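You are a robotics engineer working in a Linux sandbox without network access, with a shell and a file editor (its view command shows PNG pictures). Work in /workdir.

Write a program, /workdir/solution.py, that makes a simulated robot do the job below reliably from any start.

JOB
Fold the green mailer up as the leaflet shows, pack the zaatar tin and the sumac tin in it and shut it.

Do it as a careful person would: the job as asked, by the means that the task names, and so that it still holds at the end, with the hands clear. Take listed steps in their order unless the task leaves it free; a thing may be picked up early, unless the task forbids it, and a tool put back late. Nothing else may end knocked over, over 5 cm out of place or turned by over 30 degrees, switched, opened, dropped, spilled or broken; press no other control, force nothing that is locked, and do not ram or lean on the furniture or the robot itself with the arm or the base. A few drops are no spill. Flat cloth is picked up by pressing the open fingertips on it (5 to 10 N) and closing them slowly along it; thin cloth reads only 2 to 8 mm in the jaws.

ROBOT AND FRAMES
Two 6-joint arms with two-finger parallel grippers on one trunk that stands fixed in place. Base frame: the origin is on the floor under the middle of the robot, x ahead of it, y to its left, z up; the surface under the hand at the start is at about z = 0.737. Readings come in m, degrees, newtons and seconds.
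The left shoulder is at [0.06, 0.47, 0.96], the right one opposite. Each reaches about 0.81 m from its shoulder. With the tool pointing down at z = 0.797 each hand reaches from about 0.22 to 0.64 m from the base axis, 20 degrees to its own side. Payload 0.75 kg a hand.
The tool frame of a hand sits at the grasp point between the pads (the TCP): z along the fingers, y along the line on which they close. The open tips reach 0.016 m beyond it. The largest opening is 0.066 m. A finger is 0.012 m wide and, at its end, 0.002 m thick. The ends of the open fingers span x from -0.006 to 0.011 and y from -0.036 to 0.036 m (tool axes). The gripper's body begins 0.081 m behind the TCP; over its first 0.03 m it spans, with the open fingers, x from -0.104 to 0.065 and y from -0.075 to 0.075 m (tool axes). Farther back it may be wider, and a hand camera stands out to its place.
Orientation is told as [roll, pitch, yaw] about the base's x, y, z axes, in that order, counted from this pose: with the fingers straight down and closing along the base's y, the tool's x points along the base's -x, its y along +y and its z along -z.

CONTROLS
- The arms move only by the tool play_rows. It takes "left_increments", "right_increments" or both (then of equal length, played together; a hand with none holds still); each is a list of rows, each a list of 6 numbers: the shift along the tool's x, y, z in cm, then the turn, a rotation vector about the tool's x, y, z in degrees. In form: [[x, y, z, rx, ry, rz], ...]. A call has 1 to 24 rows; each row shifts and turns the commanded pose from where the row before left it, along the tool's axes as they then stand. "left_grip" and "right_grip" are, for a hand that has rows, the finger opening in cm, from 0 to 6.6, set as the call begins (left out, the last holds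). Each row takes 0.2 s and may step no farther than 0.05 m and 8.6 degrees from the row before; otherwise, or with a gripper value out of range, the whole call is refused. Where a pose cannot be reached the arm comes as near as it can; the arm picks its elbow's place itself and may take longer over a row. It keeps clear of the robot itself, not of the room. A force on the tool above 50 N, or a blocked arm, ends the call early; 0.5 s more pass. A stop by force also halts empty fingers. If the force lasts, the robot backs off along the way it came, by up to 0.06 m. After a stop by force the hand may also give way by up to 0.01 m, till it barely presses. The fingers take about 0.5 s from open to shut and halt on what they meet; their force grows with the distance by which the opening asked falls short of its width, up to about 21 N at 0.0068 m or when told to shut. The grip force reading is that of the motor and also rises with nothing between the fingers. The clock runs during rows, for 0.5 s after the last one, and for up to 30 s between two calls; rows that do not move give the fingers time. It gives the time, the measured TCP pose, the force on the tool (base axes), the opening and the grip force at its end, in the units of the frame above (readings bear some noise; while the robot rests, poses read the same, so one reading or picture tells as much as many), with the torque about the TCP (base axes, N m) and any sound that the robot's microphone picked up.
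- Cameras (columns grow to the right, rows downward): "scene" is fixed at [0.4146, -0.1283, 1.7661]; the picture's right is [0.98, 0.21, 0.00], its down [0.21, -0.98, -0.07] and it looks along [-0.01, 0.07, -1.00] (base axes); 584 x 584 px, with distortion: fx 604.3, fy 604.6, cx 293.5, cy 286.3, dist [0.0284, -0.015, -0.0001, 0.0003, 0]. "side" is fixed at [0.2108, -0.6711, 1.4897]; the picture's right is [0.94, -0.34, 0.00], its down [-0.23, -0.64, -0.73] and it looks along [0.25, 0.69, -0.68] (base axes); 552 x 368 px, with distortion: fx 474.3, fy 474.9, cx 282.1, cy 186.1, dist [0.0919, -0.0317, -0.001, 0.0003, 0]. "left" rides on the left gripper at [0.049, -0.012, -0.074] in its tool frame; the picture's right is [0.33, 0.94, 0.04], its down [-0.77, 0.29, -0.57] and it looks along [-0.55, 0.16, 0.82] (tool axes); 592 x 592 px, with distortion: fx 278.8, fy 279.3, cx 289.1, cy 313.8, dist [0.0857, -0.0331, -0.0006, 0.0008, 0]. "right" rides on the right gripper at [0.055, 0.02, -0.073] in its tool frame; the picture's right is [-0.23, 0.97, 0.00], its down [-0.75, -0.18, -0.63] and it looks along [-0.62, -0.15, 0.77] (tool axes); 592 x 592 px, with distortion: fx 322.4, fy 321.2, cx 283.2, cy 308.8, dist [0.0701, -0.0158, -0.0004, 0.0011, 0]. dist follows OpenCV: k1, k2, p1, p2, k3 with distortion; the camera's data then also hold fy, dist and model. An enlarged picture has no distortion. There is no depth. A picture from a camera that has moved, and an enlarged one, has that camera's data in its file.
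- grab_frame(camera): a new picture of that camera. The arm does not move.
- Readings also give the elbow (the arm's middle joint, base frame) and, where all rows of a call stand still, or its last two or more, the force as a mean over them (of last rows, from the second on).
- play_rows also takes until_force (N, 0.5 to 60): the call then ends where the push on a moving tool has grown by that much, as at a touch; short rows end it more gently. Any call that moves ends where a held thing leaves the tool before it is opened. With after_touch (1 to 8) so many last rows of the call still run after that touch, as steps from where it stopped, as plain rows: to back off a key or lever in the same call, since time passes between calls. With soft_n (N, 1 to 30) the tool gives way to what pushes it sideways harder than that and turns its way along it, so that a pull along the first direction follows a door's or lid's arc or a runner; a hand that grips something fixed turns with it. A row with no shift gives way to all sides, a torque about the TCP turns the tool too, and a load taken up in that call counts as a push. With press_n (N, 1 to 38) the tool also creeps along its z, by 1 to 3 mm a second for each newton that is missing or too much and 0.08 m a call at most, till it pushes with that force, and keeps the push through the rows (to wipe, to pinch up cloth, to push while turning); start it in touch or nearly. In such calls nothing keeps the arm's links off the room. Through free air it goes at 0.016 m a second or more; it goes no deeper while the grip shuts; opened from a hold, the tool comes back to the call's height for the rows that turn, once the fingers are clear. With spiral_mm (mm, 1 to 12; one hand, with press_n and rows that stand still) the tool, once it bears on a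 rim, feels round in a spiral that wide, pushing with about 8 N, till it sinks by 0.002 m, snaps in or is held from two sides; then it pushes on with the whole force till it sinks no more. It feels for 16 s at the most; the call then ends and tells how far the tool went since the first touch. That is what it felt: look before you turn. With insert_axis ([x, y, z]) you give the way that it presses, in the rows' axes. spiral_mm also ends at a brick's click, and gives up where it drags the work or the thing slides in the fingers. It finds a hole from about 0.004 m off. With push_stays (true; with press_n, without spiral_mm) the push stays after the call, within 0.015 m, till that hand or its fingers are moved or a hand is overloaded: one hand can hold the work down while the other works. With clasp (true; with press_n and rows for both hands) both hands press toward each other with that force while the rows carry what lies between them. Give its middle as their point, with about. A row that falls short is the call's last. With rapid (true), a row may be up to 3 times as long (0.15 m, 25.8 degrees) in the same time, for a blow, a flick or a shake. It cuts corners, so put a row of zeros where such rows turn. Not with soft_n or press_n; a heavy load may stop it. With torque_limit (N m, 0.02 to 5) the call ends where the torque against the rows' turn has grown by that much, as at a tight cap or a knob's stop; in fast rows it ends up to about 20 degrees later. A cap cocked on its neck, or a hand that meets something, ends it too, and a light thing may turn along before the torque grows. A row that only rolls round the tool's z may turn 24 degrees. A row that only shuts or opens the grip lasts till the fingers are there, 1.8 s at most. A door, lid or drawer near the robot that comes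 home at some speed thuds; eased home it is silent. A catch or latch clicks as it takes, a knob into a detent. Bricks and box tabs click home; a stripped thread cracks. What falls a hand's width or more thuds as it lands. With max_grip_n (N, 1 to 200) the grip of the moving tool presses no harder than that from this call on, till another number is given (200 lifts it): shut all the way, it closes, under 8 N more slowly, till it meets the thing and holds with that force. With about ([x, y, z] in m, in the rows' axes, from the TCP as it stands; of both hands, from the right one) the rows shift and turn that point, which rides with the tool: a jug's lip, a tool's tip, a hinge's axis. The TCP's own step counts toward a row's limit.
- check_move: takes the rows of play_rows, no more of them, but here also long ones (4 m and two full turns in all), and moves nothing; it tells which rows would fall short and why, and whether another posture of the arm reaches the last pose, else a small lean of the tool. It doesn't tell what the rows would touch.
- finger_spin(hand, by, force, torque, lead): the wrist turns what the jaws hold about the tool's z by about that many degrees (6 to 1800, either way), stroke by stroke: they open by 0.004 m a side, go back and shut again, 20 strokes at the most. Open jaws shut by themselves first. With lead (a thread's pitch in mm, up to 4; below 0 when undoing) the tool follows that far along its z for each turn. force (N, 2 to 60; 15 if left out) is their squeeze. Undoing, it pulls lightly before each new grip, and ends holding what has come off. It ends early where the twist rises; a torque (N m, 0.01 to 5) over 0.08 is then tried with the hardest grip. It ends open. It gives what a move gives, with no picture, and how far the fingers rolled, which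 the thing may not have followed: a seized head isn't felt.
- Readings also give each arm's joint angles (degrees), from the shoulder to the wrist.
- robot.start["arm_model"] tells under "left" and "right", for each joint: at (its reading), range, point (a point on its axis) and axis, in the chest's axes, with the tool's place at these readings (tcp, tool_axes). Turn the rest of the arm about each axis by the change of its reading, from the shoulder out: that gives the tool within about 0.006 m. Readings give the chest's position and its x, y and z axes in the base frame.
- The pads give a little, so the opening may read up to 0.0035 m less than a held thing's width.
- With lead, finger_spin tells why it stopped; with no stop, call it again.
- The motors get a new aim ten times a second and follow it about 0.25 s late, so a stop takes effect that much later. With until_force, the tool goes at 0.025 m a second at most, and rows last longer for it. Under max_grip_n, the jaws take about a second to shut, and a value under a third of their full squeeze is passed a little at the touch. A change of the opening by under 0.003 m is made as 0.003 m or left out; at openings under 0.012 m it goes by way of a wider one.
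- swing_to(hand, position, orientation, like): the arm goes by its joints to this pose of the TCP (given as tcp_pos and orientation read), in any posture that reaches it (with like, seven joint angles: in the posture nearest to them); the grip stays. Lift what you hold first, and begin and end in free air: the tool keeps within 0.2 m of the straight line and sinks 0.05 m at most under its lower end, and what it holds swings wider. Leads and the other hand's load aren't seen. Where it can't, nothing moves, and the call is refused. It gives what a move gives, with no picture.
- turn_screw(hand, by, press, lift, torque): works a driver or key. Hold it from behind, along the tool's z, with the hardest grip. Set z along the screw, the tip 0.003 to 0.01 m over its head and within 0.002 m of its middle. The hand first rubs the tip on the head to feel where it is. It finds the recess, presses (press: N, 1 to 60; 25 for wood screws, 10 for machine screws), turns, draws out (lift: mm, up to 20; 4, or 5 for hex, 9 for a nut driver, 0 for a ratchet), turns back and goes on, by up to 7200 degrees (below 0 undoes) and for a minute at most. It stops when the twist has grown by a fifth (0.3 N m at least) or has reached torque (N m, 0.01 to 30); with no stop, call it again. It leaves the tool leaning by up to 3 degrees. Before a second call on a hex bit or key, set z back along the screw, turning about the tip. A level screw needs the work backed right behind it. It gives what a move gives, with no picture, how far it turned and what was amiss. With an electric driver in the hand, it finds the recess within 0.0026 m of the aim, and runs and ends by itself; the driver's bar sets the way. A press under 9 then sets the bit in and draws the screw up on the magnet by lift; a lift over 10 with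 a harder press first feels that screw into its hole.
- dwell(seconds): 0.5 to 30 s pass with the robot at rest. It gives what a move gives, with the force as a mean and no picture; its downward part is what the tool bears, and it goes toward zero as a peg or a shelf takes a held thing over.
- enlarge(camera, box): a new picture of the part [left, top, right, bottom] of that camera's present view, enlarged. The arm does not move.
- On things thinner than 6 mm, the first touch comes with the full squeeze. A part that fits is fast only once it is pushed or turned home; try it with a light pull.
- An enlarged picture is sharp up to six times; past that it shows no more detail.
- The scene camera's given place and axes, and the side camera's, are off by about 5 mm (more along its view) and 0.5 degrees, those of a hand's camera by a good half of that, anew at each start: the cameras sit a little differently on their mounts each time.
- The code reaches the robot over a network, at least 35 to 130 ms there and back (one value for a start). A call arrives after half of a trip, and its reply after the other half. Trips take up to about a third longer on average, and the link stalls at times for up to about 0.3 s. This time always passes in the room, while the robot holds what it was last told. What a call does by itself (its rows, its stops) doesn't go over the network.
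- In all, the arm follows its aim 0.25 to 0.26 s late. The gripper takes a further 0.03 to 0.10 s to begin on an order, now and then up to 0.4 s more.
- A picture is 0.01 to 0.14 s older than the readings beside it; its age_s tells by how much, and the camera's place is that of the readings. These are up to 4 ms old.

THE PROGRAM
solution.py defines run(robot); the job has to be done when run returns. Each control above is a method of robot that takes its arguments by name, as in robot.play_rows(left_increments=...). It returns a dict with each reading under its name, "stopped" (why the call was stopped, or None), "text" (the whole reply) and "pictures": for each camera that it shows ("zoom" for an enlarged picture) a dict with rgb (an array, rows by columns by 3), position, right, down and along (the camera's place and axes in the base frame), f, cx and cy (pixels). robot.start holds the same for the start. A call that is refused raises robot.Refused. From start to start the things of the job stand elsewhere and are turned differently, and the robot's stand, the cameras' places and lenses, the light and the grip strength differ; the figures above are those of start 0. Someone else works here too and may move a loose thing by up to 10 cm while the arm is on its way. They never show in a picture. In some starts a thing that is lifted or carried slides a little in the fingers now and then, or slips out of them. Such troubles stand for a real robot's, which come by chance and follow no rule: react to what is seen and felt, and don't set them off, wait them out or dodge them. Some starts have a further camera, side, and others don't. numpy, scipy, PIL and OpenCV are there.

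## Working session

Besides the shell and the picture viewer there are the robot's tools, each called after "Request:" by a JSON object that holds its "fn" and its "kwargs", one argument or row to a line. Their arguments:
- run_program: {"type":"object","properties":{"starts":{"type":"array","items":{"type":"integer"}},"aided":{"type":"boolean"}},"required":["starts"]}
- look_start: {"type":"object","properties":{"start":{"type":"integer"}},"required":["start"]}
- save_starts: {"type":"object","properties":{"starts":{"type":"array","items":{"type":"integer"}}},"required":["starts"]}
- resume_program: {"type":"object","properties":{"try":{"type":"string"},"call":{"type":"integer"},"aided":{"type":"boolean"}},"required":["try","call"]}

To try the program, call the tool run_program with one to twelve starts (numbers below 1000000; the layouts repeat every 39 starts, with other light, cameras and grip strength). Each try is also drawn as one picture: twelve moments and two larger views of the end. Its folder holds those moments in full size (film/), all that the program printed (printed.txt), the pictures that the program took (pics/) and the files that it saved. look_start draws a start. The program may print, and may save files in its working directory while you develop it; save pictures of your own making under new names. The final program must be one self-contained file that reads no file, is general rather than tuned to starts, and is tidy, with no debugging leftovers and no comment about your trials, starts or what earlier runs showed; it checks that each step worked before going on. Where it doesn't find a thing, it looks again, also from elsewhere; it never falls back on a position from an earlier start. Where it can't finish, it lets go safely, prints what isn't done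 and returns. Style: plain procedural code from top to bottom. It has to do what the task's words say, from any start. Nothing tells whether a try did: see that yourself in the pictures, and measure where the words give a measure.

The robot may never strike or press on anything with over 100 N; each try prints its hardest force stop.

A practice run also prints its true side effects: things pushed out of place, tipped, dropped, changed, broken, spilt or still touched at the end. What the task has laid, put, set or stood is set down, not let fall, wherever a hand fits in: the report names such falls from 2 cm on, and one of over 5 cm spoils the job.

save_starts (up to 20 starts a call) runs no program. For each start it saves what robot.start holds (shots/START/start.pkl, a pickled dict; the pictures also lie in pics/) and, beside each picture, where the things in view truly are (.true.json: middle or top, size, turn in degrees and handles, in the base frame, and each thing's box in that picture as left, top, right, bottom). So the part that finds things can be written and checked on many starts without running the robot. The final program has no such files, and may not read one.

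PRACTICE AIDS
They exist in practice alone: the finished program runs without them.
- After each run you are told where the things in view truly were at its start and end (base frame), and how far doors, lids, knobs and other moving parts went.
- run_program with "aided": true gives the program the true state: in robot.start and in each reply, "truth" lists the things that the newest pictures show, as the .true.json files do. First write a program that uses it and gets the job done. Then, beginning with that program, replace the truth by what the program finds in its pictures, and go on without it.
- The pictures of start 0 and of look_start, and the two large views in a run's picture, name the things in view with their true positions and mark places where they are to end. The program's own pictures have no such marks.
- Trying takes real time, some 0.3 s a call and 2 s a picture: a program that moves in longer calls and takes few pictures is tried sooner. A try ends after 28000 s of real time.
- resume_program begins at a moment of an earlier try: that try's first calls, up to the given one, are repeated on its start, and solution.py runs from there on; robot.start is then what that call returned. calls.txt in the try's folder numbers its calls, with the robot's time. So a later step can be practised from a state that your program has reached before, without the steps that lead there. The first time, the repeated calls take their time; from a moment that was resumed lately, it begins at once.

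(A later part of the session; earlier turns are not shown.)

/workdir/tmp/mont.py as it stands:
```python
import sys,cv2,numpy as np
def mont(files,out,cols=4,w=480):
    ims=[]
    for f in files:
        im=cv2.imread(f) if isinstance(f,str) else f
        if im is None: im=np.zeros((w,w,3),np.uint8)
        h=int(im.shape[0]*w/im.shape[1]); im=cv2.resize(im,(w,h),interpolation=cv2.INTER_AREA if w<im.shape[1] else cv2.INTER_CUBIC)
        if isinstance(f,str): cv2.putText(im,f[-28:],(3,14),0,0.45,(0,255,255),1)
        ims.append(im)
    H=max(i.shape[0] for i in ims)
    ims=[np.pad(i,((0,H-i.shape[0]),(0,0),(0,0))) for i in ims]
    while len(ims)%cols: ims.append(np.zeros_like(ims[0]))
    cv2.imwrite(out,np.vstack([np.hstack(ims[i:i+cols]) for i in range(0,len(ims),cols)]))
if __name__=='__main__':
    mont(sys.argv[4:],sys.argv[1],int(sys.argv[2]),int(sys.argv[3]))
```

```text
truly, at the end (base frame, m): green mailer middle [0.366, -0.115, 0.751], turned -92.0 degrees; zaatar tin middle [0.376, -0.147, 0.768], turned 43.0 degrees; green mailer inside top [0.37, -0.115, 0.753], turned -92.0 degrees; sumac tin middle [0.375, -0.061, 0.768], turned 53.0 degrees; green mailer right wall top middle [0.363, -0.205, 0.806], turned to 92.7 degrees (shut 90.0, open 0.0); green mailer right outer wall middle [0.363, -0.208, 0.779], turned to 89.5 degrees (shut 90.0, open 0.0); green mailer right front ear middle [0.33, -0.204, 0.778], turned to 89.5 degrees (shut 90.0, open 0.0); green mailer right lid wing middle [0.363, -0.197, 0.784], turned to 88.8 degrees (shut 90.0, open 0.0); green mailer right inner wall middle [0.363, -0.201, 0.779], turned to 86.5 degrees (shut 90.0, open 0.0); green mailer right back ear middle [0.396, -0.206, 0.777], turned to 89.5 degrees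 (shut 90.0, open 0.0); green mailer lid middle [0.366, -0.115, 0.804], turned to 91.0 degrees (shut 90.0, open 0.0); green mailer front wall middle [0.307, -0.113, 0.778], turned to 89.2 degrees (shut 90.0, open 0.0); green mailer tuck flap middle [0.31, -0.113, 0.778], turned to 88.6 degrees (shut 90.0, open 0.0); green mailer back wall middle [0.424, -0.116, 0.779], turned to 91.3 degrees (shut 90.0, open 0.0); narrow beech board middle [0.348, 0.083, 0.755], turned -90.0 degrees; green mailer left wall top middle [0.369, -0.025, 0.806], turned to 92.8 degrees (shut 90.0, open 0.0)
truly, parts that move: green mailer left lid wing turns from 90 (shut) to 0 (open) degrees: 0 at the start, -0.4 to 103.4 on the way, 88.8 at the end; green mailer left back ear turns from 90 (shut) to 0 (open) degrees: 0 at the start, -1.4 to 167.3 on the way, 89.5 at the end; green mailer left inner wall turns from 90 (shut) to 0 (open) degrees: 0 at the start, 0 to 109.3 on the way, 86.4 at the end; green mailer left wall top turns from 90 (shut) to 0 (open) degrees: 0 at the start, -0.3 to 94.1 on the way, 92.8 at the end; green mailer left outer wall turns from 90 (shut) to 0 (open) degrees: -0 at the start, -0.7 to 90.5 on the way, 89.5 at the end; green mailer lid turns from 90 (shut) to 0 (open) degrees: -0 at the start, -1.9 to 91 on the way, 91 at the end; green mailer back wall turns from 90 (shut) to 0 (open) degrees: -0 at the start, -0 to 92.3 on the way, 91.3 at the end; green mailer right outer wall turns from 90 (shut) to 0 (open) degrees: -0 at the start, -0 to 94.4 on the way, 89.5 at the end

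start 379: the program ran to its end; ended at 1449 s after 1254 calls; force stops 0; side effects: none; picture: runs/121_start379/film.png
truly, at the start (base frame, m): green mailer middle [0.297, -0.265, 0.74], turned -78.0 degrees; zaatar tin middle [0.413, -0.004, 0.763], turned 159.0 degrees; green mailer inside top [0.301, -0.264, 0.741], turned -78.0 degrees; sumac tin middle [0.344, -0.005, 0.763], turned 97.0 degrees; green mailer left inner wall middle [0.259, -0.087, 0.74], turned to 0.0 degrees (shut 90.0, open 0.0); narrow beech board middle [0.387, 0.0, 0.743], turned -97.0 degrees; green mailer left wall top middle [0.266, -0.116, 0.74], turned to 0.0 degrees (shut 90.0, open 0.0); green mailer left outer wall middle [0.272, -0.146, 0.74], turned to -0.0 degrees (shut 90.0, open 0.0); green mailer right back ear middle [0.404, -0.361, 0.74], turned to 0.0 degrees (shut 90.0, open 0.0); green mailer left back ear middle [0.357, -0.134, 0.74], turned to 0.0 degrees (shut 90.0, open 0.0); green mailer right wall top middle [0.328, -0.413, 0.74], turned to 0.0 degrees (shut 90.0, open 0.0); green mailer right outer wall middle [0.322, -0.383, 0.74], turned to -0.0 degrees (shut 90.0, open 0.0); green mailer right inner wall middle [0.335, -0.443, 0.74], turned to 0.0 degrees (shut 90.0, open 0.0); green mailer right lid wing middle [0.487, -0.329, 0.74], turned to 0.0 degrees (shut 90.0, open 0.0); green mailer left front ear middle [0.19, -0.169, 0.74], turned to -0.0 degrees (shut 90.0, open 0.0); green mailer left lid wing middle [0.445, -0.129, 0.74], turned to 0.0 degrees (shut 90.0, open 0.0)
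truly, at the end (base frame, m): green mailer middle [0.373, -0.208, 0.74], turned -93.0 degrees; zaatar tin middle [0.38, -0.22, 0.756], turned 9.0 degrees; green mailer inside top [0.377, -0.208, 0.741], turned -93.0 degrees; sumac tin middle [0.383, -0.154, 0.756], turned 24.0 degrees; green mailer right wall top middle [0.369, -0.298, 0.795], turned to 90.1 degrees (shut 90.0, open 0.0); green mailer right lid wing middle [0.369, -0.29, 0.773], turned to 88.8 degrees (shut 90.0, open 0.0); green mailer right outer wall middle [0.368, -0.301, 0.768], turned to 89.5 degrees (shut 90.0, open 0.0); green mailer right front ear middle [0.335, -0.296, 0.766], turned to 89.5 degrees (shut 90.0, open 0.0); green mailer right inner wall middle [0.369, -0.294, 0.768], turned to 89.2 degrees (shut 90.0, open 0.0); green mailer right back ear middle [0.401, -0.3, 0.766], turned to 89.5 degrees (shut 90.0, open 0.0); green mailer lid middle [0.374, -0.208, 0.793], turned to 91.0 degrees (shut 90.0, open 0.0); green mailer front wall middle [0.314, -0.205, 0.767], turned to 89.2 degrees (shut 90.0, open 0.0); green mailer tuck flap middle [0.317, -0.205, 0.766], turned to 88.5 degrees (shut 90.0, open 0.0); green mailer back wall middle [0.432, -0.211, 0.768], turned to 91.2 degrees (shut 90.0, open 0.0); green mailer left wall top middle [0.378, -0.118, 0.795], turned to 90.2 degrees (shut 90.0, open 0.0); green mailer left lid wing middle [0.377, -0.126, 0.773], turned to 88.8 degrees (shut 90.0, open 0.0)
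truly, parts that move: green mailer left inner wall turns from 90 (shut) to 0 (open) degrees: 0 at the start, 0 to 109.2 on the way, 89 at the end; green mailer left wall top turns from 90 (shut) to 0 (open) degrees: 0 at the start, -0.3 to 91.5 on the way, 90.2 at the end; green mailer left outer wall turns from 90 (shut) to 0 (open) degrees: -0 at the start, -0.2 to 90.5 on the way, 89.5 at the end; green mailer right back ear turns from 90 (shut) to 0 (open) degrees: 0 at the start, -1.3 to 171.3 on the way, 89.5 at the end; green mailer left back ear turns from 90 (shut) to 0 (open) degrees: 0 at the start, -1.9 to 168.4 on the way, 89.5 at the end; green mailer right wall top turns from 90 (shut) to 0 (open) degrees: 0 at the start, -0.3 to 91.3 on the way, 90.1 at the end; green mailer right outer wall turns from 90 (shut) to 0 (open) degrees: -0 at the start, -0 to 90.5 on the way, 89.5 at the end; green mailer right inner wall turns from 90 (shut) to 0 (open) degrees: 0 at the start, 0 to 110 on the way, 89.2 at the end
```

```bash
cd /workdir && ls runs/121_start353 runs/121_start353/pics | head -60; cat runs/121_start353/printed.txt; wc -l src/*
```

```text
runs/121_start353:
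calls.txt
film
film.png
pics
printed.txt
solution.py

runs/121_start353/pics:
000_left.json
000_left.png
000_right.json
000_right.png
000_scene.json
000_scene.png
000_side.json
000_side.png
005_scene.json
005_scene.png
008_scene.json
008_scene.png
011_left.json
011_left.png
014_left.json
014_left.png
018_left.json
018_left.png
021_left.json
021_left.png
025_scene.json
025_scene.png
028_scene.json
028_scene.png
031_left.json
031_left.png
034_left.json
034_left.png
038_left.json
038_left.png
041_left.json
041_left.png
045_scene.json
045_scene.png
048_scene.json
048_scene.png
051_left.json
051_left.png
054_left.json
054_left.png
058_left.json
058_left.png
061_left.json
061_left.png
065_scene.json
065_scene.png
068_scene.json
068_scene.png
071_left.json
071_left.png
074_left.json
Beginning the step anew: the zaatar tin is not to be seen.
Beginning the step anew: the zaatar tin is not to be seen.
Beginning the step anew: the zaatar tin is not to be seen.
Stopped: the zaatar tin is not to be seen. Not done: making room for the blank, truing the arms, lifting the back wall, creasing the back wall, raising the front wall, folding the left ears, folding the right ears, raising the right side wall, locking the right side wall, raising the left side wall, locking the left side wall, bringing the box to the middle, packing the zaatar tin, packing the sumac tin, folding the wings and the tuck flap, shutting the lid, pushing the mailer off the board's place, putting the board back
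   362 src/a_arm.py
    63 src/b_box.py
   391 src/c_eye.py
   264 src/d_job.py
   114 src/dev.py
    57 src/dry.py
   320 src/e_fold.py
   206 src/f_shut.py
    27 src/fake.py
   283 src/g_main.py
     4 src/x.py
  2091 total
```

View /workdir/runs/121_start353/film.png

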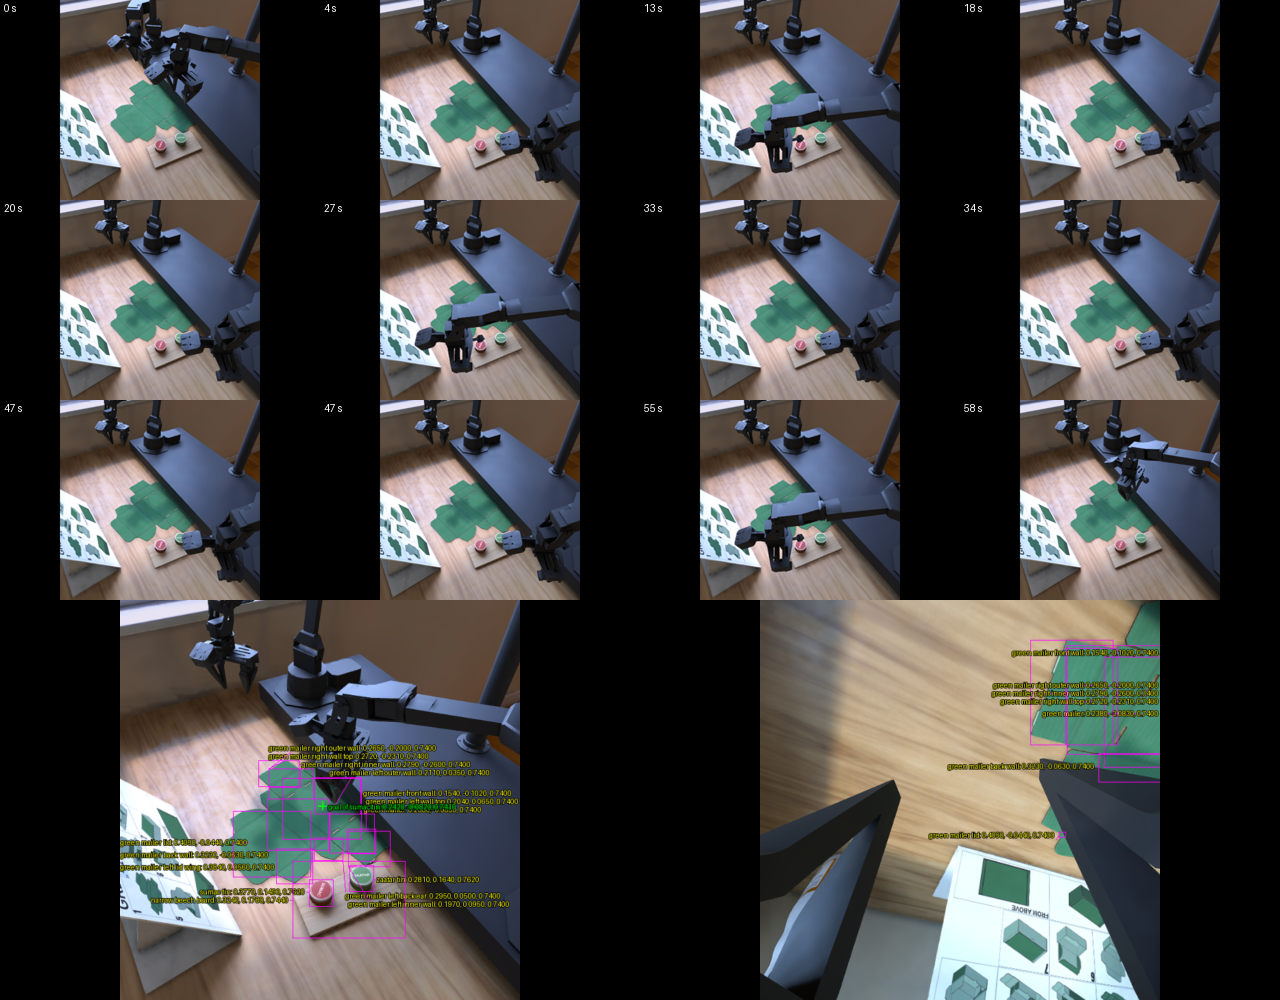

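View /workdir/runs/121_start345/film.png

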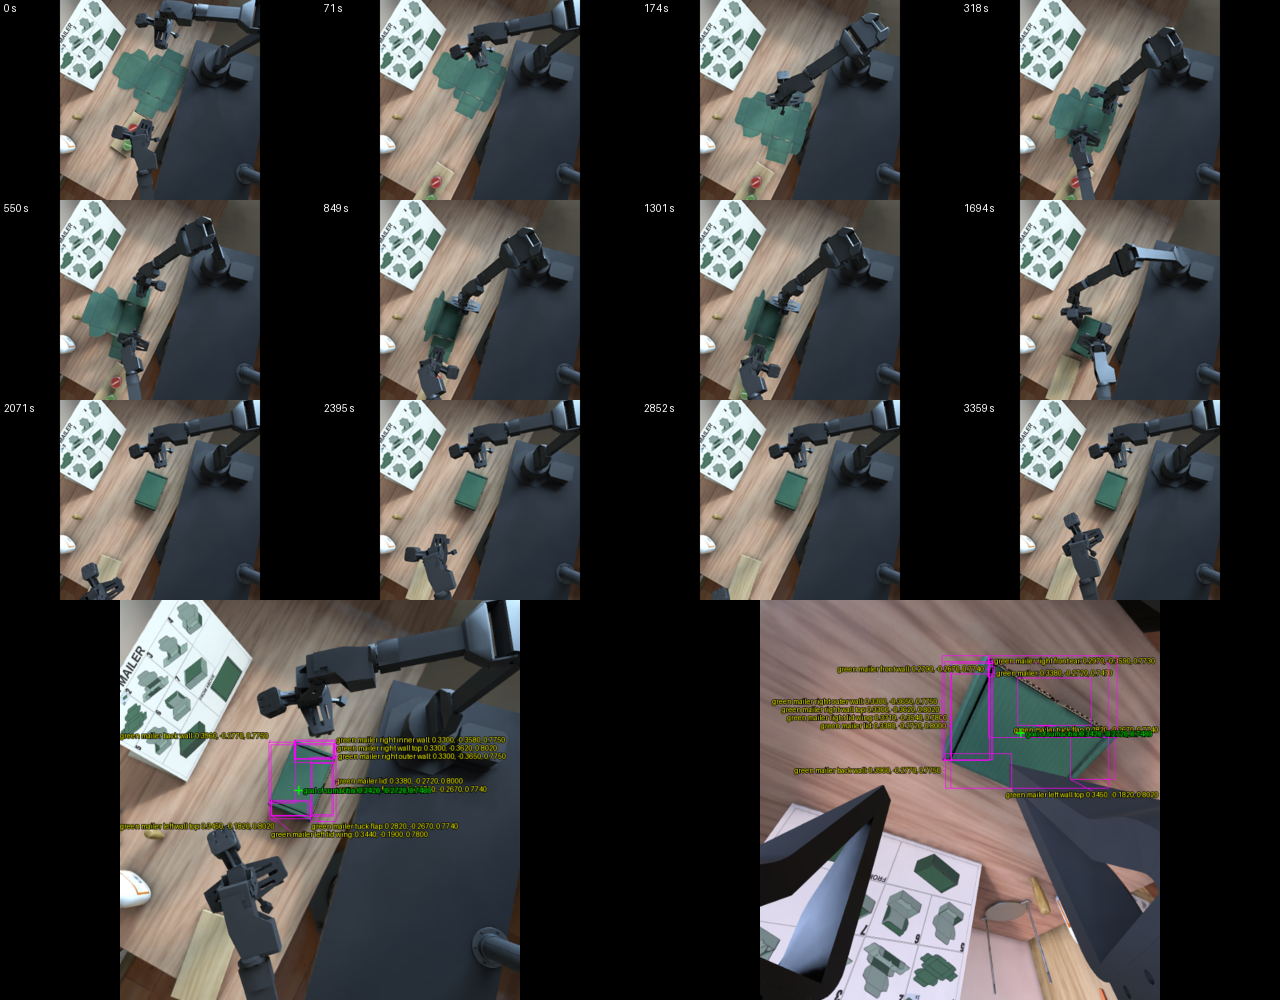

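```bash
cd /workdir && cat src/c_eye.py
```

```text
# ---------------------------------------------------------------- seeing

FAR = 590  # x beyond which the hands have no work


def stated_pose(picture):
    U, _, V = np.linalg.svd(np.c_[picture["right"], picture["down"], picture["along"]])
    return pose(np.array(picture["position"]) * 1000, U @ V)


def project(picture, points, camera=None):
    """Pixels of points in the base frame."""
    camera = picture["pose"] if camera is None else camera
    seen = (np.asarray(points) - camera[:3, 3]) @ camera[:3, :3]
    return seen[..., :2] / np.maximum(seen[..., 2:], 1) * picture["f"] + (picture["cx"], picture["cy"])


def prepared(picture, camera):
    """The picture with its camera's pose, smoothed and freed of distortion."""
    f, cx, cy = picture["f"], picture["cx"], picture["cy"]
    lens, ideal = (np.array([[f, 0, cx], [0, fy, cy], [0, 0, 1]]) for fy in (picture.get("fy", f), f))
    maps = cv2.initUndistortRectifyMap(lens, np.array(picture.get("dist", [0.0] * 5)), None, ideal,
                                       picture["rgb"].shape[1::-1], cv2.CV_32F)
    smooth = cv2.GaussianBlur(picture["rgb"].astype(np.float32), (0, 0), 0.7)
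    return dict(picture, pose=camera, smooth=cv2.remap(smooth, *maps, cv2.INTER_LINEAR, borderValue=[np.nan] * 3))


def camera_pose(stance, trueing=None):
    """Where a hand's camera was, by the joints' offsets and the camera's seat as given or as known by now."""
    side, readings, bracket = stance
    offsets, mount = (S["offsets"][side], S["mount"][side]) if trueing is None else trueing
    return forward(side, readings + offsets) @ bracket @ twist(mount)


def hand_picture(side):
    picture = S["robot"].grab_frame(camera=HAND[side])["pictures"][HAND[side]]
    stance = side, inverse(side, read_pose(side)), np.linalg.inv(read_pose(side)) @ stated_pose(picture)
    picture = prepared(dict(picture, side=side, stance=stance), camera_pose(stance))
    return {**picture, **card_evidence(picture)}


def room_picture(name="scene"):
    picture = S["robot"].grab_frame(camera=name)["pictures"][name]
    return prepared(picture, S["mount"].get(name, pose()) @ stated_pose(picture))


def colours(picture, pixels):
    """The colours at these pixels; NaN outside the picture."""
    where = [pixels[..., 1], pixels[..., 0]]
    return np.stack([map_coordinates(picture["smooth"][..., i], where, order=1, cval=np.nan) for i in range(3)], -1)


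def greenness(rgb):
    return (rgb[..., 1] - rgb[..., 0]) / (rgb[..., 1] + rgb[..., 0] + 20)


def top_view(picture, height, xs, ys):
    """The picture laid on a level plane: rows follow xs, columns ys (base frame)."""
    x, y = np.meshgrid(xs, ys, indexing="ij")
    return colours(picture, project(picture, np.stack([x, y, np.full(x.shape, height)], -1)))


def corners(name, angles):
    outline = np.array(PANELS[name][3])
    return apply(panel(name, angles), np.c_[outline, np.zeros(len(outline))])


def rim_points(name, spacing=4):
    """Points along a panel's edges and the edges' directions there, in the panel's frame."""
    outline = np.array([(x, y, 0) for x, y in PANELS[name][3]])
    points, directions = [], []
    for a, b in zip(outline, np.roll(outline, -1, 0)):
        count = int(np.linalg.norm(b - a) / spacing)
        points += [a + (b - a) * (i + 0.5) / count for i in range(count)]
        directions += [(b - a) / np.linalg.norm(b - a)] * count
    return np.array(points), np.array(directions)


def match_outline(picture, camera, box, angles, radius):
    """Seeks the mailer's outline within radius pixels of where the model has it.

    Gives the model's points (mailer's frame), the pixels found for them and the outline's normals there.
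    """
    mask = np.zeros(picture["rgb"].shape[:2], np.uint8)
    points, normals = [], []
    for name in PANELS:
        rim, directions = rim_points(name)
        T = panel(name, angles)
        faces = [apply(T, rim + (0, 0, z)) for z in (-CARD / 2, CARD / 2)]
        low, high = (project(picture, apply(box, face), camera) for face in faces)
        middle, ahead, inward = (project(picture, apply(box @ T, rim + d), camera)
                                 for d in (0, directions, np.cross((0, 0, 1), directions)))
        normal = (ahead - middle)[:, ::-1] * (1, -1)
        normal *= (np.sign(((middle - inward) * normal).sum(1)) / (np.linalg.norm(normal, axis=1) + 1e-9))[:, None]
        points.append(np.where(((high - low) * normal).sum(1)[:, None] > 0, faces[1], faces[0]))
        normals.append(normal)
        cv2.fillPoly(mask, [np.clip(middle, -3000, 3000).round().astype(np.int32)], 1)
    points, normals = np.vstack(points), np.vstack(normals)
    pixels = project(picture, apply(box, points), camera)
    free = sum(map_coordinates(mask, (pixels + normals * d).T[::-1], order=0, cval=1) for d in (2, 5, 9)) == 0
    points, normals, pixels = points[free], normals[free], pixels[free]

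    steps = np.arange(-radius - 5, radius + 5.1, 0.5)
    rgb = colours(picture, pixels[:, None] + normals[:, None] * steps[:, None])
    red, green = rgb[..., 0], greenness(rgb)
    plausible = (green[:, :-20] > 0.07) & (green[:, 16:-4] < green[:, :-20] - 0.06) & (green[:, 16:-4] < 0.06)
    rise = np.nan_to_num(np.where(plausible, red[:, 12:-8] - red[:, 8:-12], 0))
    near_peak = abs(np.arange(rise.shape[1]) - rise.argmax(1)[:, None]) <= 4
    weight = np.maximum(rise - 0.5 * rise.max(1)[:, None], 0) * near_peak
    found = pixels + normals * (weight @ steps[10:-10] / (weight.sum(1) + 1e-9))[:, None]
    good = rise.max(1) > 6
    return points[good], found[good], normals[good]


def fit_camera(picture, box, radii):
    """The camera's pose that fits the flat blank, the information matrix of that fit and its good points."""
    camera = picture["pose"]
    for radius in radii:
        points, found, normals = match_outline(picture, camera, box, {}, radius)
        points = apply(box, points)

        def misses(x):
            return np.r_[((project(picture, points, camera @ twist(x)) - found) * normals).sum(1), x * radius / 100]

        fit = least_squares(misses, np.zeros(6), loss="cauchy", f_scale=max(0.5, radius / 5), max_nfev=15)
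        camera = camera @ twist(fit.x)
    return camera, fit.jac.T @ fit.jac, (abs(fit.fun) < 1).sum()


def level(x):
    return pose(x[:3], rot("z", x[3]))


def fit_box(pictures, box, angles, radii=(16, 8, 4, 3)):
    """The mailer's place on the table that fits these pictures, and the number of good points."""
    for radius in radii:
        matches = [(picture, *match_outline(picture, picture["pose"], box, angles, radius)) for picture in pictures]

        def misses(x):
            T = box @ level((x[0], x[1], 0, x[2]))
            return np.concatenate([((project(picture, apply(T, points)) - found) * normals).sum(1)
                                   for picture, points, found, normals in matches] + [x / 5])

        fit = least_squares(misses, np.zeros(3), loss="cauchy", f_scale=max(0.7, radius / 5))
        box = box @ level((fit.x[0], fit.x[1], 0, fit.x[2]))
    return box, (abs(fit.fun) < 1.5).sum()


def seek_blank(picture, height):
    """The best match of the flat blank's shape among the green in a picture, and its score (1 is perfect)."""
    cell, half = 5, 64
    xs, ys = np.arange(-200, 950, cell), np.arange(-900, 700, cell)
    green = np.nan_to_num(np.clip((greenness(top_view(picture, height, xs, ys)) - 0.08) / 0.05, -1, 1))
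    best = (-1, None)
    for turn in range(-90, 91, 3):
        shape = np.zeros((2 * half + 1,) * 2, np.float32)
        for name in PANELS:
            outline = (corners(name, {}) @ rot("z", turn).T)[:, 1::-1] / cell + half
            cv2.fillPoly(shape, [outline.round().astype(np.int32)], 1)
        template = 2 * shape - cv2.dilate(shape, np.ones((11, 11)))
        _, score, _, (j, i) = cv2.minMaxLoc(cv2.matchTemplate(green.astype(np.float32), template, cv2.TM_CCORR))
        if score / abs(template).sum() > best[0]:
            best = (score / abs(template).sum(), level((xs[i + half], ys[j + half], height, turn)))
    return fit_box([picture], best[1], {}, (8, 4, 3))[0], best[0]


def solve_calibration(views):
    """Finds the joints' offsets, the hand cameras' seats and the blank's place from views of the blank."""
    box = S["box"]
    for view in views:
        plain = camera_pose(view["stance"], np.zeros((2, 6)))
        slack = np.array([difference(plain, camera_pose(view["stance"], (d, np.zeros(6)))) for d in np.eye(6) * 0.08])
        view["whiten"] = np.linalg.inv(np.linalg.cholesky(slack.T @ slack + 2 * np.linalg.inv(view["information"])))

    def misses(x):
        placed, own = box @ level(x[24:]), dict(zip(HAND, x[:24].reshape(2, 2, 6)))
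        parts = [view["whiten"] @ difference(placed @ view["seen"], camera_pose(view["stance"], own[view["side"]]))
                 for view in views]
        return np.concatenate(parts + [x / ([1, 1, 1, 2, 2, 3, 3, 3, 3, 0.4, 0.4, 0.4] * 2 + [30] * 4)])

    fit = least_squares(misses, np.zeros(28), loss="soft_l1", f_scale=2)
    for side, own in ((1, fit.x[:12]), (-1, fit.x[12:24])):
        S["offsets"][side], S["mount"][side] = own.reshape(2, 6)
        S["aim"][side] = forward(side, joints(side))
    S["box"] = box @ level(fit.x[24:])
    return np.median(abs(fit.fun))


def ring_middle(picture, near, least=0.3):
    """The middle of a label's white ring close to near (base frame), or None unless at least that share of one shows."""
    xs, ys = (near[i] + np.arange(-40, 40.1, 0.5) for i in (0, 1))
    pale = np.nan_to_num(np.log(top_view(picture, near[2], xs, ys).min(2) + 30), nan=4.5)
    slope = np.gradient(cv2.GaussianBlur(pale, (0, 0), 1))
    slope = (slope / (np.hypot(*slope) + 0.03)).astype(np.float32)
    spokes, best = np.mgrid[-60:61, -60:61].astype(np.float32) / 2, (least, None)
    for radius in np.arange(17, 27, 0.5):
        ring = abs(np.hypot(*spokes) - radius) < 0.5
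        fit = sum(cv2.matchTemplate(slope[k], spokes[k] * ring, cv2.TM_CCORR) for k in (0, 1))
        _, peak, _, (j, i) = cv2.minMaxLoc(fit / ring.sum() / radius)
        if peak > best[0]:
            best = (peak, np.array([xs[i + 60], ys[j + 60], near[2]]))
    return best[1]


def seek_tin(picture, name, near, reach):
    """The middle of a tin's top within reach of near (base frame), or None if it does not show."""
    cell = 2
    xs, ys = (near[i] + np.arange(-reach - 44, reach + 45, cell) for i in (0, 1))
    rgb = top_view(picture, near[2], xs, ys)
    tint = -greenness(rgb) if name == "sumac" else np.minimum(greenness(rgb), greenness(rgb[..., ::-1]) - 0.08)
    tint = np.nan_to_num(tint).astype(np.float32)
    x, y = np.mgrid[-22:23, -22:23] * cell
    out, quarter = np.hypot(x, y), (x > 0) + 2 * (y > 0)

    def means(region):
        return [cv2.filter2D(tint, -1, (region & (quarter == i)) / (region & (quarter == i)).sum()) for i in range(4)]

    score = np.min(means((out > 9) & (out < 22)), 0) - np.sort(means((out > 34) & (out < 44)), 0)[2]
    score[xs > FAR] = 0
    for _ in range(4):
        _, peak, _, (j, i) = cv2.minMaxLoc(score)
        if peak < (0.12 if name == "sumac" else 0.04):
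            break
        middle = ring_middle(picture, (xs[i], ys[j], near[2]), 0.45 if reach > 50 else 0.3)
        if middle is not None:
            return middle
        cv2.circle(score, (j, i), 15, 0, -1)
    return None


def best_pair(at, gains, sizes, margin):
    """The indices of the two edges with the most gain that lie a fitting size apart, each beyond margin from 0."""
    size = at - at[:, None]
    allowed = (size > sizes[0]) & (size < sizes[1]) & (at > margin) & (at[:, None] < -margin)
    return np.unravel_index(np.where(allowed, gains, -np.inf).argmax(), size.shape)


def seek_board(picture, covered):
    """The board that lies under these points (base frame): its pose, its length and width, and how clear its outline is."""
    xs, ys = np.arange(-165, 166), np.arange(-110, 111)
    grid = np.stack(np.meshgrid(xs, ys, 0, indexing="ij"), -1)[:, :, 0]
    best = (None, None, -1)
    for turn in np.arange(-90, 90, 1.5):
        frame = level((*np.mean(covered, 0), turn))
        margins = apply(np.linalg.inv(frame), covered).max(0) + 12
        if margins[1] > 55:
            continue
        rgb = colours(picture, project(picture, apply(frame, grid)))
        rgb = np.where((greenness(rgb) < 0.06)[..., None], np.log(rgb + 20), np.nan)
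        edges = []
        for change, stretch in zip(np.gradient(rgb, axis=(0, 1)), ((21, 1), (1, 21))):
            sharp = np.linalg.norm(cv2.blur(np.clip(np.nan_to_num(change), -0.03, 0.03), stretch), axis=2) / 0.052
            edges.append(np.where(np.isnan(change[..., 0]), 0, sharp - 0.27))
        sides = edges[1][95:-95].sum(0)
        right, left = best_pair(ys, sides + sides[:, None], (98, 124), margins[1])
        ends, along = edges[0][:, right:left].sum(1), edges[1][:, [right, left]].sum(1).cumsum()
        gains = ends + along + (ends - along)[:, None]
        near, far = best_pair(xs, gains, (183, 228), margins[0])
        if gains[near, far] / 400 > best[2]:
            middle = (xs[near] + xs[far]) / 2, (ys[right] + ys[left]) / 2, 0
            best = (frame @ pose(middle), np.array([far - near, left - right]), gains[near, far] / 400)
    return best


def hands_mask(picture, tins):
    """Marks where the fingers, the other hand and the tins with these tops may hide things."""
    mask = np.zeros(picture["rgb"].shape[:2], np.uint8)
    solids = [top + [(33 * cos(a), 33 * sin(a), z) for a in range(0, 360, 30) for z in (0, -TIN)] for top in tins]
    for side in HAND:
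        gap = opening(side) / 2
        # Each part tapers from one section (x from, x to, y from, y to, z) to another.
        parts = [((-8, 8, g * (gap - 2), g * (gap + 4), 2), (-28, 26, g * (gap - 2), g * (gap + 24), -66)) for g in HAND]
        if side != picture.get("side"):
            parts += [((-28, 26, -gap - 24, gap + 24, -60), (-38, 34, -78, 78, -88)),
                      ((-38, 34, -78, 78, -84), (-38, 34, -78, 78, -116)),
                      ((-70, 68, -34, 34, -76), (-115, 40, -34, 34, -105)),
                      ((-115, 68, -34, 34, -100), (-115, 40, -34, 34, -155)),
                      ((-40, 40, -40, 40, -110), (-40, 40, -40, 40, -250))]
        for part in parts:
            points = [(x, y, cut[4]) for cut in np.linspace(*part, 12) for x in cut[:2] for y in cut[2:4]]
            solids.append(apply(S["box"] @ here(side), points))
    for points in solids:
        points = points[apply(np.linalg.inv(picture["pose"]), points)[:, 2] > 8]
        if len(points):
            cv2.fillConvexPoly(mask, cv2.convexHull(project(picture, points).round().astype(np.int32)), 1)
    return mask


def card_evidence(picture):
    """How much of each pixel shows the card's green, where that can be told, and how far to trust green there.

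    Green that shows against the far part of the table may as well be a drawing on the leaflet.
    """
    green = greenness(picture["smooth"])
    green, free = np.nan_to_num(green), (hands_mask(picture, S["tins"].values()) == 0) & np.isfinite(green)
    card, rest = np.median(np.r_[green[free & (green > 0.11)], 0.2]), np.median(np.r_[green[free & (green < 0.08)], 0])
    card = np.clip(0.5 + (green - 0.5 * card - 0.3 * rest) / (0.6 * card), 0, 1)
    a, b, c = np.cross((FAR, 0, S["table"]) - picture["pose"][:3, 3], (0, 1, 0)) @ picture["pose"][:3, :3]
    row, column = np.indices(green.shape)
    far = a * (column - picture["cx"]) + b * (row - picture["cy"]) + c * picture["f"] > 0
    return dict(card=np.float32(card), free=free, trust=np.float32(np.where(far, 0.3, 1)))


def card_model():
    """Points along the cut edges, with their panels and directions, and a raster of each panel."""
    frames, rasters = panels({}), np.zeros((len(PANELS), 256, 256), np.uint8)
    for raster, name in zip(rasters, PANELS):
        cv2.fillPoly(raster, [np.round(np.add(PANELS[name][3], 128)).astype(np.int32)], 1)
    rims = []
    for i, name in enumerate(PANELS):
        for point, direction in zip(*rim_points(name, 2)):
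            joined = [other for other in PANELS if name in (other, PANELS[other][0])]
            if all(abs(apply(np.linalg.inv(frames[other]) @ frames[name], point)[0]) > 0.5 for other in joined):
                rims.append((i, (*point, 1), direction))
    return *map(np.array, zip(*rims)), rasters


def drawn(picture, box, angles):
    """The green that the mailer, placed and folded so, would show in a picture: its faces, but not its cut edges."""
    owner, points, directions, rasters = S["model"]
    frames = box @ np.array([*panels(angles).values()][1:])
    covered = np.zeros(picture["rgb"].shape[:2], np.uint8)
    for T, (*_, outline) in zip(frames, PANELS.values()):
        pixels = project(picture, apply(T, [(x, y, z) for x, y in outline for z in (-1.2, 1.2)]))
        cv2.fillConvexPoly(covered, cv2.convexHull((np.clip(pixels, -3000, 3000) * 16).astype(np.int32)), 1, shift=4)

    points = (frames[owner] @ points[..., None])[:, :3, 0]
    outward = np.cross((frames[owner, :3, :3] @ directions[..., None])[..., 0], frames[owner, :3, 2])
    eye = picture["pose"][:3, 3]
    depth = np.maximum((points - eye) @ picture["pose"][:3, 2], 60)
    area = 2 * CARD * ((eye - points) * outward).sum(1) * picture["f"] ** 2 / depth**3
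    points, area = (points + outward * 0.5)[area > 0], area[area > 0]
    local = (np.vstack([eye, points]) - frames[:, None, :3, 3]) @ frames[:, :3, :3]
    part = local[:, :1, 2] / (local[:, :1, 2] - local[:, 1:, 2] + 1e-9)
    hit = np.clip(local[:, :1] + (local[:, 1:] - local[:, :1]) * part[..., None] + 128.5, 0, 255).astype(int)
    hidden = (rasters[np.arange(len(frames))[:, None], hit[..., 1], hit[..., 0]] & (part > 0) & (part < 0.985)).any(0)
    pixels, green = project(picture, points).round().astype(int), covered.astype(np.float32)
    shown = ~hidden & ((pixels >= 0) & (pixels < green.shape[::-1])).all(1)
    np.subtract.at(green, (pixels[shown, 1], pixels[shown, 0]), area[shown])
    return green


def fit_mailer(pictures, loose):
    """The mailer's place and creases that fit the pictures, and the misfit; the loose creases may stand anywhere."""
    names = list(PANELS)[1:]
    known = np.array([S["angles"].get(name, 0) for name in names])
    # The unknowns: the creases' changes, the mailer's shift and turn, and a small shift of each camera.
    slack = [0.1 if name in S["locked"] else 25 if name in loose and name[0] != "top" else 2 for name in names]
    slack = np.r_[slack, 4, 4, 2, [0.7] * 2 * len(pictures)]
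    unit = dict(zip(names, np.eye(len(slack))))
    beyond = {"lid": "tuck", ("outer", 1): ("inner", 1), ("outer", -1): ("inner", -1)}  # creases that are sought together

    def state(x):
        return S["box"] @ level(np.insert(x[len(names):], 2, 0)), dict(zip(names, known + x[:len(names)]))

    def misses(x, blur=2):
        (box, angles), parts = state(x), [x / slack]
        for picture, slip in zip(pictures, x[len(names) + 3:].reshape(-1, 2)):
            green = drawn(picture, shifted(box, *picture["pose"][:3, :2] @ slip), angles)
            miss = (green - picture["card"]) * picture["free"]
            miss = np.maximum(miss, miss * picture["trust"])
            for _ in range(blur):
                miss = cv2.pyrDown(miss) * 2
            parts.append(miss.ravel() / 2)
        return np.concatenate(parts)

    def best(candidates, blur=2):
        return min(candidates, key=lambda x: (misses(x, blur) ** 2).sum())

    def refined(x, blur):
        slopes = np.array([misses(x + d, blur) - misses(x - d, blur) for d in np.eye(len(x))]) / 2
        step = np.linalg.solve(slopes @ slopes.T, slopes @ misses(x, blur))
        return best([x - part * step for part in (0, 0.5, 1, 2, 4)], blur)

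    x = np.zeros(len(slack))
    strides = np.eye(len(x))[len(names):len(names) + 3] * [[1], [1], [0.4]]
    for stride in (32,) * 5 + (16,) * 3:
        x = best([x, *(x + stride * strides), *(x - stride * strides)], 4)
    for blurs in ((3, 3), (3, 2, 2, 2)):
        for name in loose:
            turns, bends = np.arange(0, 112, 3), [0]
            if name in beyond:
                turns, bends = turns[:32:2], [unit[beyond[name]] * a for a in range(-60, 61, 12)]
            x = best([x] + [x + unit[name] * (a - state(x)[1][name]) + bend for a in turns for bend in bends])
        for blur in blurs:
            x = refined(x, blur)
    for picture in pictures:  # other green things, like the leaflet's drawings, are no misfit
        picture["free"] &= cv2.dilate(drawn(picture, *state(x)), np.ones((61, 61))) > 0
    return *state(x), (misses(x) ** 2).sum() / len(pictures)
```

```bash
cd /workdir && cat src/g_main.py
```

```text
# ---------------------------------------------------------------- the job, step by step

def lift_panel(side, name, rest, push, *how):
    """Prises a panel up, harder each time, till its edge stays off the table; rest holds the angles to be expected then."""
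    for more in (0, 0.5, 1.5, 0.5, 2.5):
        if slope(side, name) < 0.55 * rest[name]:
            prise_up(side, name, push + more, *how)
            look(side, rest)
    check(slope(side, name) >= 0.55 * rest[name], "the card does not come off the table")


def slide_blank(x, tolerance):
    """Brings the blank that far ahead; far to the right it is turned a little, which suits the right wrist."""
    goal = level((x, *S["box"][1:3, 3], -2 - S["box"][1, 3] / 17))
    for _ in range(3):
        if not close_to(goal, tolerance, 5):
            drag_blank(goal)
            look(1), look(-1)
    check(close_to(goal, tolerance, 5), "the blank does not slide to its place")


def lift_back_wall():
    slide_blank(305, 20)
    hold_down(1, tool((-30, 65, 4), 28, 90, -90), 30)
    look(-1)
    lift_panel(-1, "back", {"back": 8.5}, 6, 2, (158, 98), {"back": 44}, 22, 30, 1, 22, (80, 90))
    work(-1, push_over(-1, "back", (158, 98), 22, 40, 1, 10, (75, 92), 88, 13, 2), 20)
    look(-1, {"back": 36})
    check(slope(-1, "back") > 25, "the back wall fell back")
    lift_off([1], 110)


def crease_back_wall():
    slide_blank(394, 12)
    hold_down(1, tool((-5, 180, 4), 28, 90, -90), 30, 60)
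    work(-1, push_over(-1, "back", (158, 98), 25, 40, 1, 10, (80, 92), 142 + min(S["angles"]["lid"], 12), 20, 2), 20)
    check(look(-1, {"back": 68})["back"] > 55, "the back wall fell back")
    lift_off([1], 110)


def raise_front_wall():
    """Ends with the right hand holding the wall upright."""
    if S["angles"]["front"] > 36:
        return hold_front(-1)
    ear, over = ("front ear", 1), tool((-30, 150, 120), 27, 90, 90)
    work(1, over, 40)
    hold_down(1, tool((-9, 35, 4), 27, 90, 90), 32, 44)
    if look(-1)["front"] < 13:
        lift_panel(-1, ear, {ear: 20}, 6, 2, (55, 21), {ear: 45}, 0, 50, 1, 0, (84, 102))
        lift_by_ear(-1, 8, 1)
        check(look(-1, {"front": 21, ear: 32})["front"] >= 13, "the front wall fell back")
    push_over(-1, "front", (55, -47), -16, 44, 1, 0, (82, 90), 86, 12, 5)
    upright = pinching("front", 90, (25, -52), -20, 1, {})
    pinch(-1, upright)
    work(-1, upright, force=(0, 0, -20))
    S["angles"]["front"] = 90
    lift_off([1], 110)
    work(1, over, 40)


def keep_front(side):
    """Sees to it that this hand holds the front wall, and has the other one look."""
    if opening(side) >= 7:
        hold_front(side, 25 + 5 * bool(S["locked"]))
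    look(-side)


def fold_ears(side):
    if S["angles"]["back"] < 57 and S["angles"]["back ear", side] < 24:
        keep_front(1)
        work(-1, push_over(-1, "back", (158, 98), 25, 40, 1, 10, (80, 92), 96, 20, 1), 20)
        check(look(-1, {"back": 65})["back"] > 45, "the back wall fell back")
    keep_front(-side)
    for wall, goal, rest, posture in (("back", 75, 35, (46, 108, -85)), ("back", 172, 88, (26, 150, -152)),
                                      ("front", 168, 90, (21, 90, -160))):
        ear = (wall + " ear", 1)
        for _ in range(2):
            if as_left(side)[ear] < rest - 11:
                sweep_ear(side, wall, goal, posture)
                look(side, {ear: rest, "back": S["angles"]["back"]})
        check(as_left(side)[ear] >= rest - 15, f"the {wall} ear does not stay folded")


def lift_side_wall(side):
    outer, top, inner = SIDE_WALL
    keep_front(-side)
    if as_left(side)[outer] < 30:
        lift_panel(side, inner, {top: 4, inner: 17}, 8, 3, (53.1, 16), {top: 24, inner: 34}, 0, 60, -1, 0, (84, 96))
        raise_side(side)
        check(look(side, {outer: 46, top: 7, inner: 36}, VIEWS[::-1])[outer] >= 30, "the side wall fell back")


def lock_side_wall(side):
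    outer, top, inner = SIDE_WALL
    if S["locked"]:
        keep_front(-side)
    else:
        hold_front(side, 33, 12)
        look(-side)
        hold_ears(-side)
        let_go(side)
        angles = look(side, {"front": 90, "back": 87})
        check(angles["front"] > 68 and angles["back"] > 74, "the walls are not held upright")
    if as_left(side)[top] < 30:
        iron_top(side)
        look(side, {outer: 50, top: 46, inner: 45}, VIEWS[::-1])
    elif not S["locked"]:
        draw_upright(-side)
    S["clicks"] = 0
    together = roll_in(side)
    rest = (90, 90, 90) if S["clicks"] else (50, 46, 64)
    check(look(side, dict(zip(SIDE_WALL, rest)), VIEWS[::-1])[outer] > 76 and together, "the tabs did not catch")
    S["locked"] += as_left(side, dict.fromkeys(WALLS))
    S["angles"].update(dict.fromkeys(S["locked"], 90))
    if opening(-side) >= 7:
        lift_off([-side], 100)
        look(-side, {("front ear", 1): 90, ("back ear", 1): 87})


def packing_place():
    """Straight ahead, or so far to the right that a hand has room between the left wing and the tins on the board."""
    room = [top[1] - 230 for top in S["tins"].values() if top[1] > S["box"][1, 3] + 110]
    return level((375, max(min([0, *room]), -60), S["box"][2, 3], 0))


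def centre_box():
    keep_front(-1)
    carry(-1, packing_place())
    let_go(-1)
    look(-1)
    park(-1)


def keep_centred():
    """Brings back a box that is off its place, as long as its lid is open."""
    if S["angles"]["lid"] < 30 and not close_to(packing_place(), 40, 14):
        park(1)
        centre_box()
        look(1)


def pack(name):
    park(-1)
    look(1)
    if not in_mailer(find_tin(name)):
        keep_centred()
        pack_tin(name)
    look(1)
    check(in_mailer(S["tins"][name]), f"the {name} tin stands beside the mailer")
    S["packed"][name] = apply(np.linalg.inv(S["box"]), S["tins"][name])


def fold_lid():
    keep_centred()
    look(-1)
    lid = look(1)["lid"]
    if lid < 30:
        fold_wings()
    else:
        work(1, [shifted(on_lid(lid), 20, 80, 60), shifted(on_lid(lid), 10, 0, 30)], 35, 0, rest=0)
        work(1, [on_lid(lid), on_lid(52)], 8, force=(0, 0, -2))
    angles = look(-1, {"lid": 52, ("wing", 1): 88, ("wing", -1): 88}, LID_VIEWS)
    check(min(angles["wing", side] for side in HAND) > 45, "a wing has stayed outside")
    if angles["tuck"] < 28:
        bend_tuck()
    press_lid()
    for side in (-1, 1):
        angles = look(side, {"lid": 54, "tuck": 50}, LID_VIEWS)
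    check(angles["lid"] > 36 and angles["tuck"] > 28, "the lid does not stay half shut")


def close_lid():
    if S["angles"]["lid"] <= 36:
        fold_lid()
    if S["angles"]["lid"] > 65 and S["angles"]["tuck"] < 70:
        raise_lid()
        look(1, {"lid": 54}, LID_VIEWS)
    if S["angles"]["lid"] <= 80:
        shut_lid()
    flaps = ("tuck", ("wing", 1), ("wing", -1))
    angles = look(1, dict.fromkeys(("lid", *flaps), 89), LID_VIEWS)
    check(angles["lid"] > 80 and min(map(angles.get, flaps)) > 50, "the lid sprang open")
    S["locked"] = list(PANELS)


def push_box_aside():
    """The open left fingers push the shut mailer to the right till the board's place is free."""
    goal = right_edge(board_home()) - 135
    if S["box"][1, 3] > goal + 15:
        path = [tool((0, y, 24), 26, 90, 90) for y in np.linspace(120, 101 + goal - S["box"][1, 3], 6)]
        park(-1)
        work(1, [shifted(path[0], y=10, z=100), shifted(path[0], z=20)], 35, 66, rest=0)
        work(1, path, 8)
        work(1, [shifted(path[-1], y=15), shifted(path[-1], y=50, z=100)], 20, rest=0)
        S["box"] = S["box"] @ pose((0, goal - S["box"][1, 3], 0))
    park(1)
    look(-1)
    check(S["box"][1, 3] < goal + 30, "the mailer does not slide aside")
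    park(-1)


def put_board_back():
    S.update(box=pose(), angles={}, tins={})
    gone = (board_home() - S["board"])[:3, 3]
    for slides in range(6):
        ends = apply(S["board"], [(-30, 0, 0), (30, 0, 0)])
        find_board([ends + gone * part for part in np.linspace(0, 1, 2 + int(np.linalg.norm(gone) / 40))])
        way = (board_home() - S["board"])[:3, 3] * (1, 1, 0)
        turn = (heading(board_home()) - heading(S["board"]) + 90) % 180 - 90
        log('home',way,round(turn))  # DEV
        if np.linalg.norm(way) < 25:
            if abs(turn) < 22:
                return park(1)
            gone = drag_board(np.array([0, 100, 0]))  # it can be steered only over some way
        elif slides % 2 or abs(turn) > 15 or abs((azimuth(way) - heading(S["board"]) + 45) % 90 - 45) < 18:
            gone = push_board(way, turn)
        else:
            gone = drag_board(way)
    raise Failed("the board does not slide back")


def withdraw():
    """Both hands let go and rise clear of the work."""
    for side in sorted(HAND, key=lambda side: -S["force"][side][2]):
        start = here(side)
        if (S["box"] @ start)[2, 3] < S["table"] + 146 or opening(side) < 60:
            move({side: start}, grip={side: min(66, opening(side) + 12)}, rest=2)
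            move({side: [shifted(back_off(start, 25), z=12), shifted(back_off(start, 45), y=20 * side, z=80)]}, 12, rest=0)


def attempt(step, *arguments):
    """Does a step. Where it fails, the hands let go and look again, and it is begun anew."""
    for again in reversed(range(6 if step is pack else 4)):
        try:
            return step(*arguments)
        except Failed as trouble:
            failed(step, trouble)  # DEV
            if not again:
                raise
            print(f"Beginning the step anew: {trouble}.")
        withdraw()
        if S["angles"]:
            names, views = (LID, LID_VIEWS) if step in (fold_lid, close_lid) else (WALLS, VIEWS[::-1])
            for side in HAND:
                locked = as_left(side, dict.fromkeys(S["locked"]))
                look(side, {name: as_left(side)[name] for name in names if name not in locked}, views)


STEPS = [("making room for the blank", make_room),
         ("truing the arms", calibrate),
         ("lifting the back wall", lift_back_wall),
         ("creasing the back wall", crease_back_wall),
         ("raising the front wall", raise_front_wall),
         ("folding the left ears", fold_ears, 1),
         ("folding the right ears", fold_ears, -1),
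         ("raising the right side wall", lift_side_wall, -1),
         ("locking the right side wall", lock_side_wall, -1),
         ("raising the left side wall", lift_side_wall, 1),
         ("locking the left side wall", lock_side_wall, 1),
         ("bringing the box to the middle", centre_box),
         ("packing the zaatar tin", pack, "zaatar"),
         ("packing the sumac tin", pack, "sumac"),
         ("folding the wings and the tuck flap", fold_lid),
         ("shutting the lid", close_lid),
         ("pushing the mailer off the board's place", push_box_aside),
         ("putting the board back", put_board_back)]


def run(robot):
    begin(robot)
    for done, (_, step, *arguments) in enumerate(STEPS):
        if not stage(robot, done): continue  # DEV
        try:
            attempt(step, *arguments)
        except (Failed, robot.Refused) as trouble:
            print(f"Stopped: {trouble}. Not done:", ", ".join(title for title, *_ in STEPS[done:][:2]))  # DEV [:2]
            try:
                withdraw()
            except (Failed, robot.Refused):
                print("The hands could not be taken clear.")
            return
```

```bash
cd /workdir && python tmp/mont.py tmp/m.png 3 500 runs/121_start353/pics/005_scene.png runs/121_start353/pics/008_scene.png runs/121_start353/pics/011_left.png runs/121_start353/pics/014_left.png runs/121_start353/pics/018_left.png runs/121_start353/pics/021_left.png
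```

```text
(no output)
```

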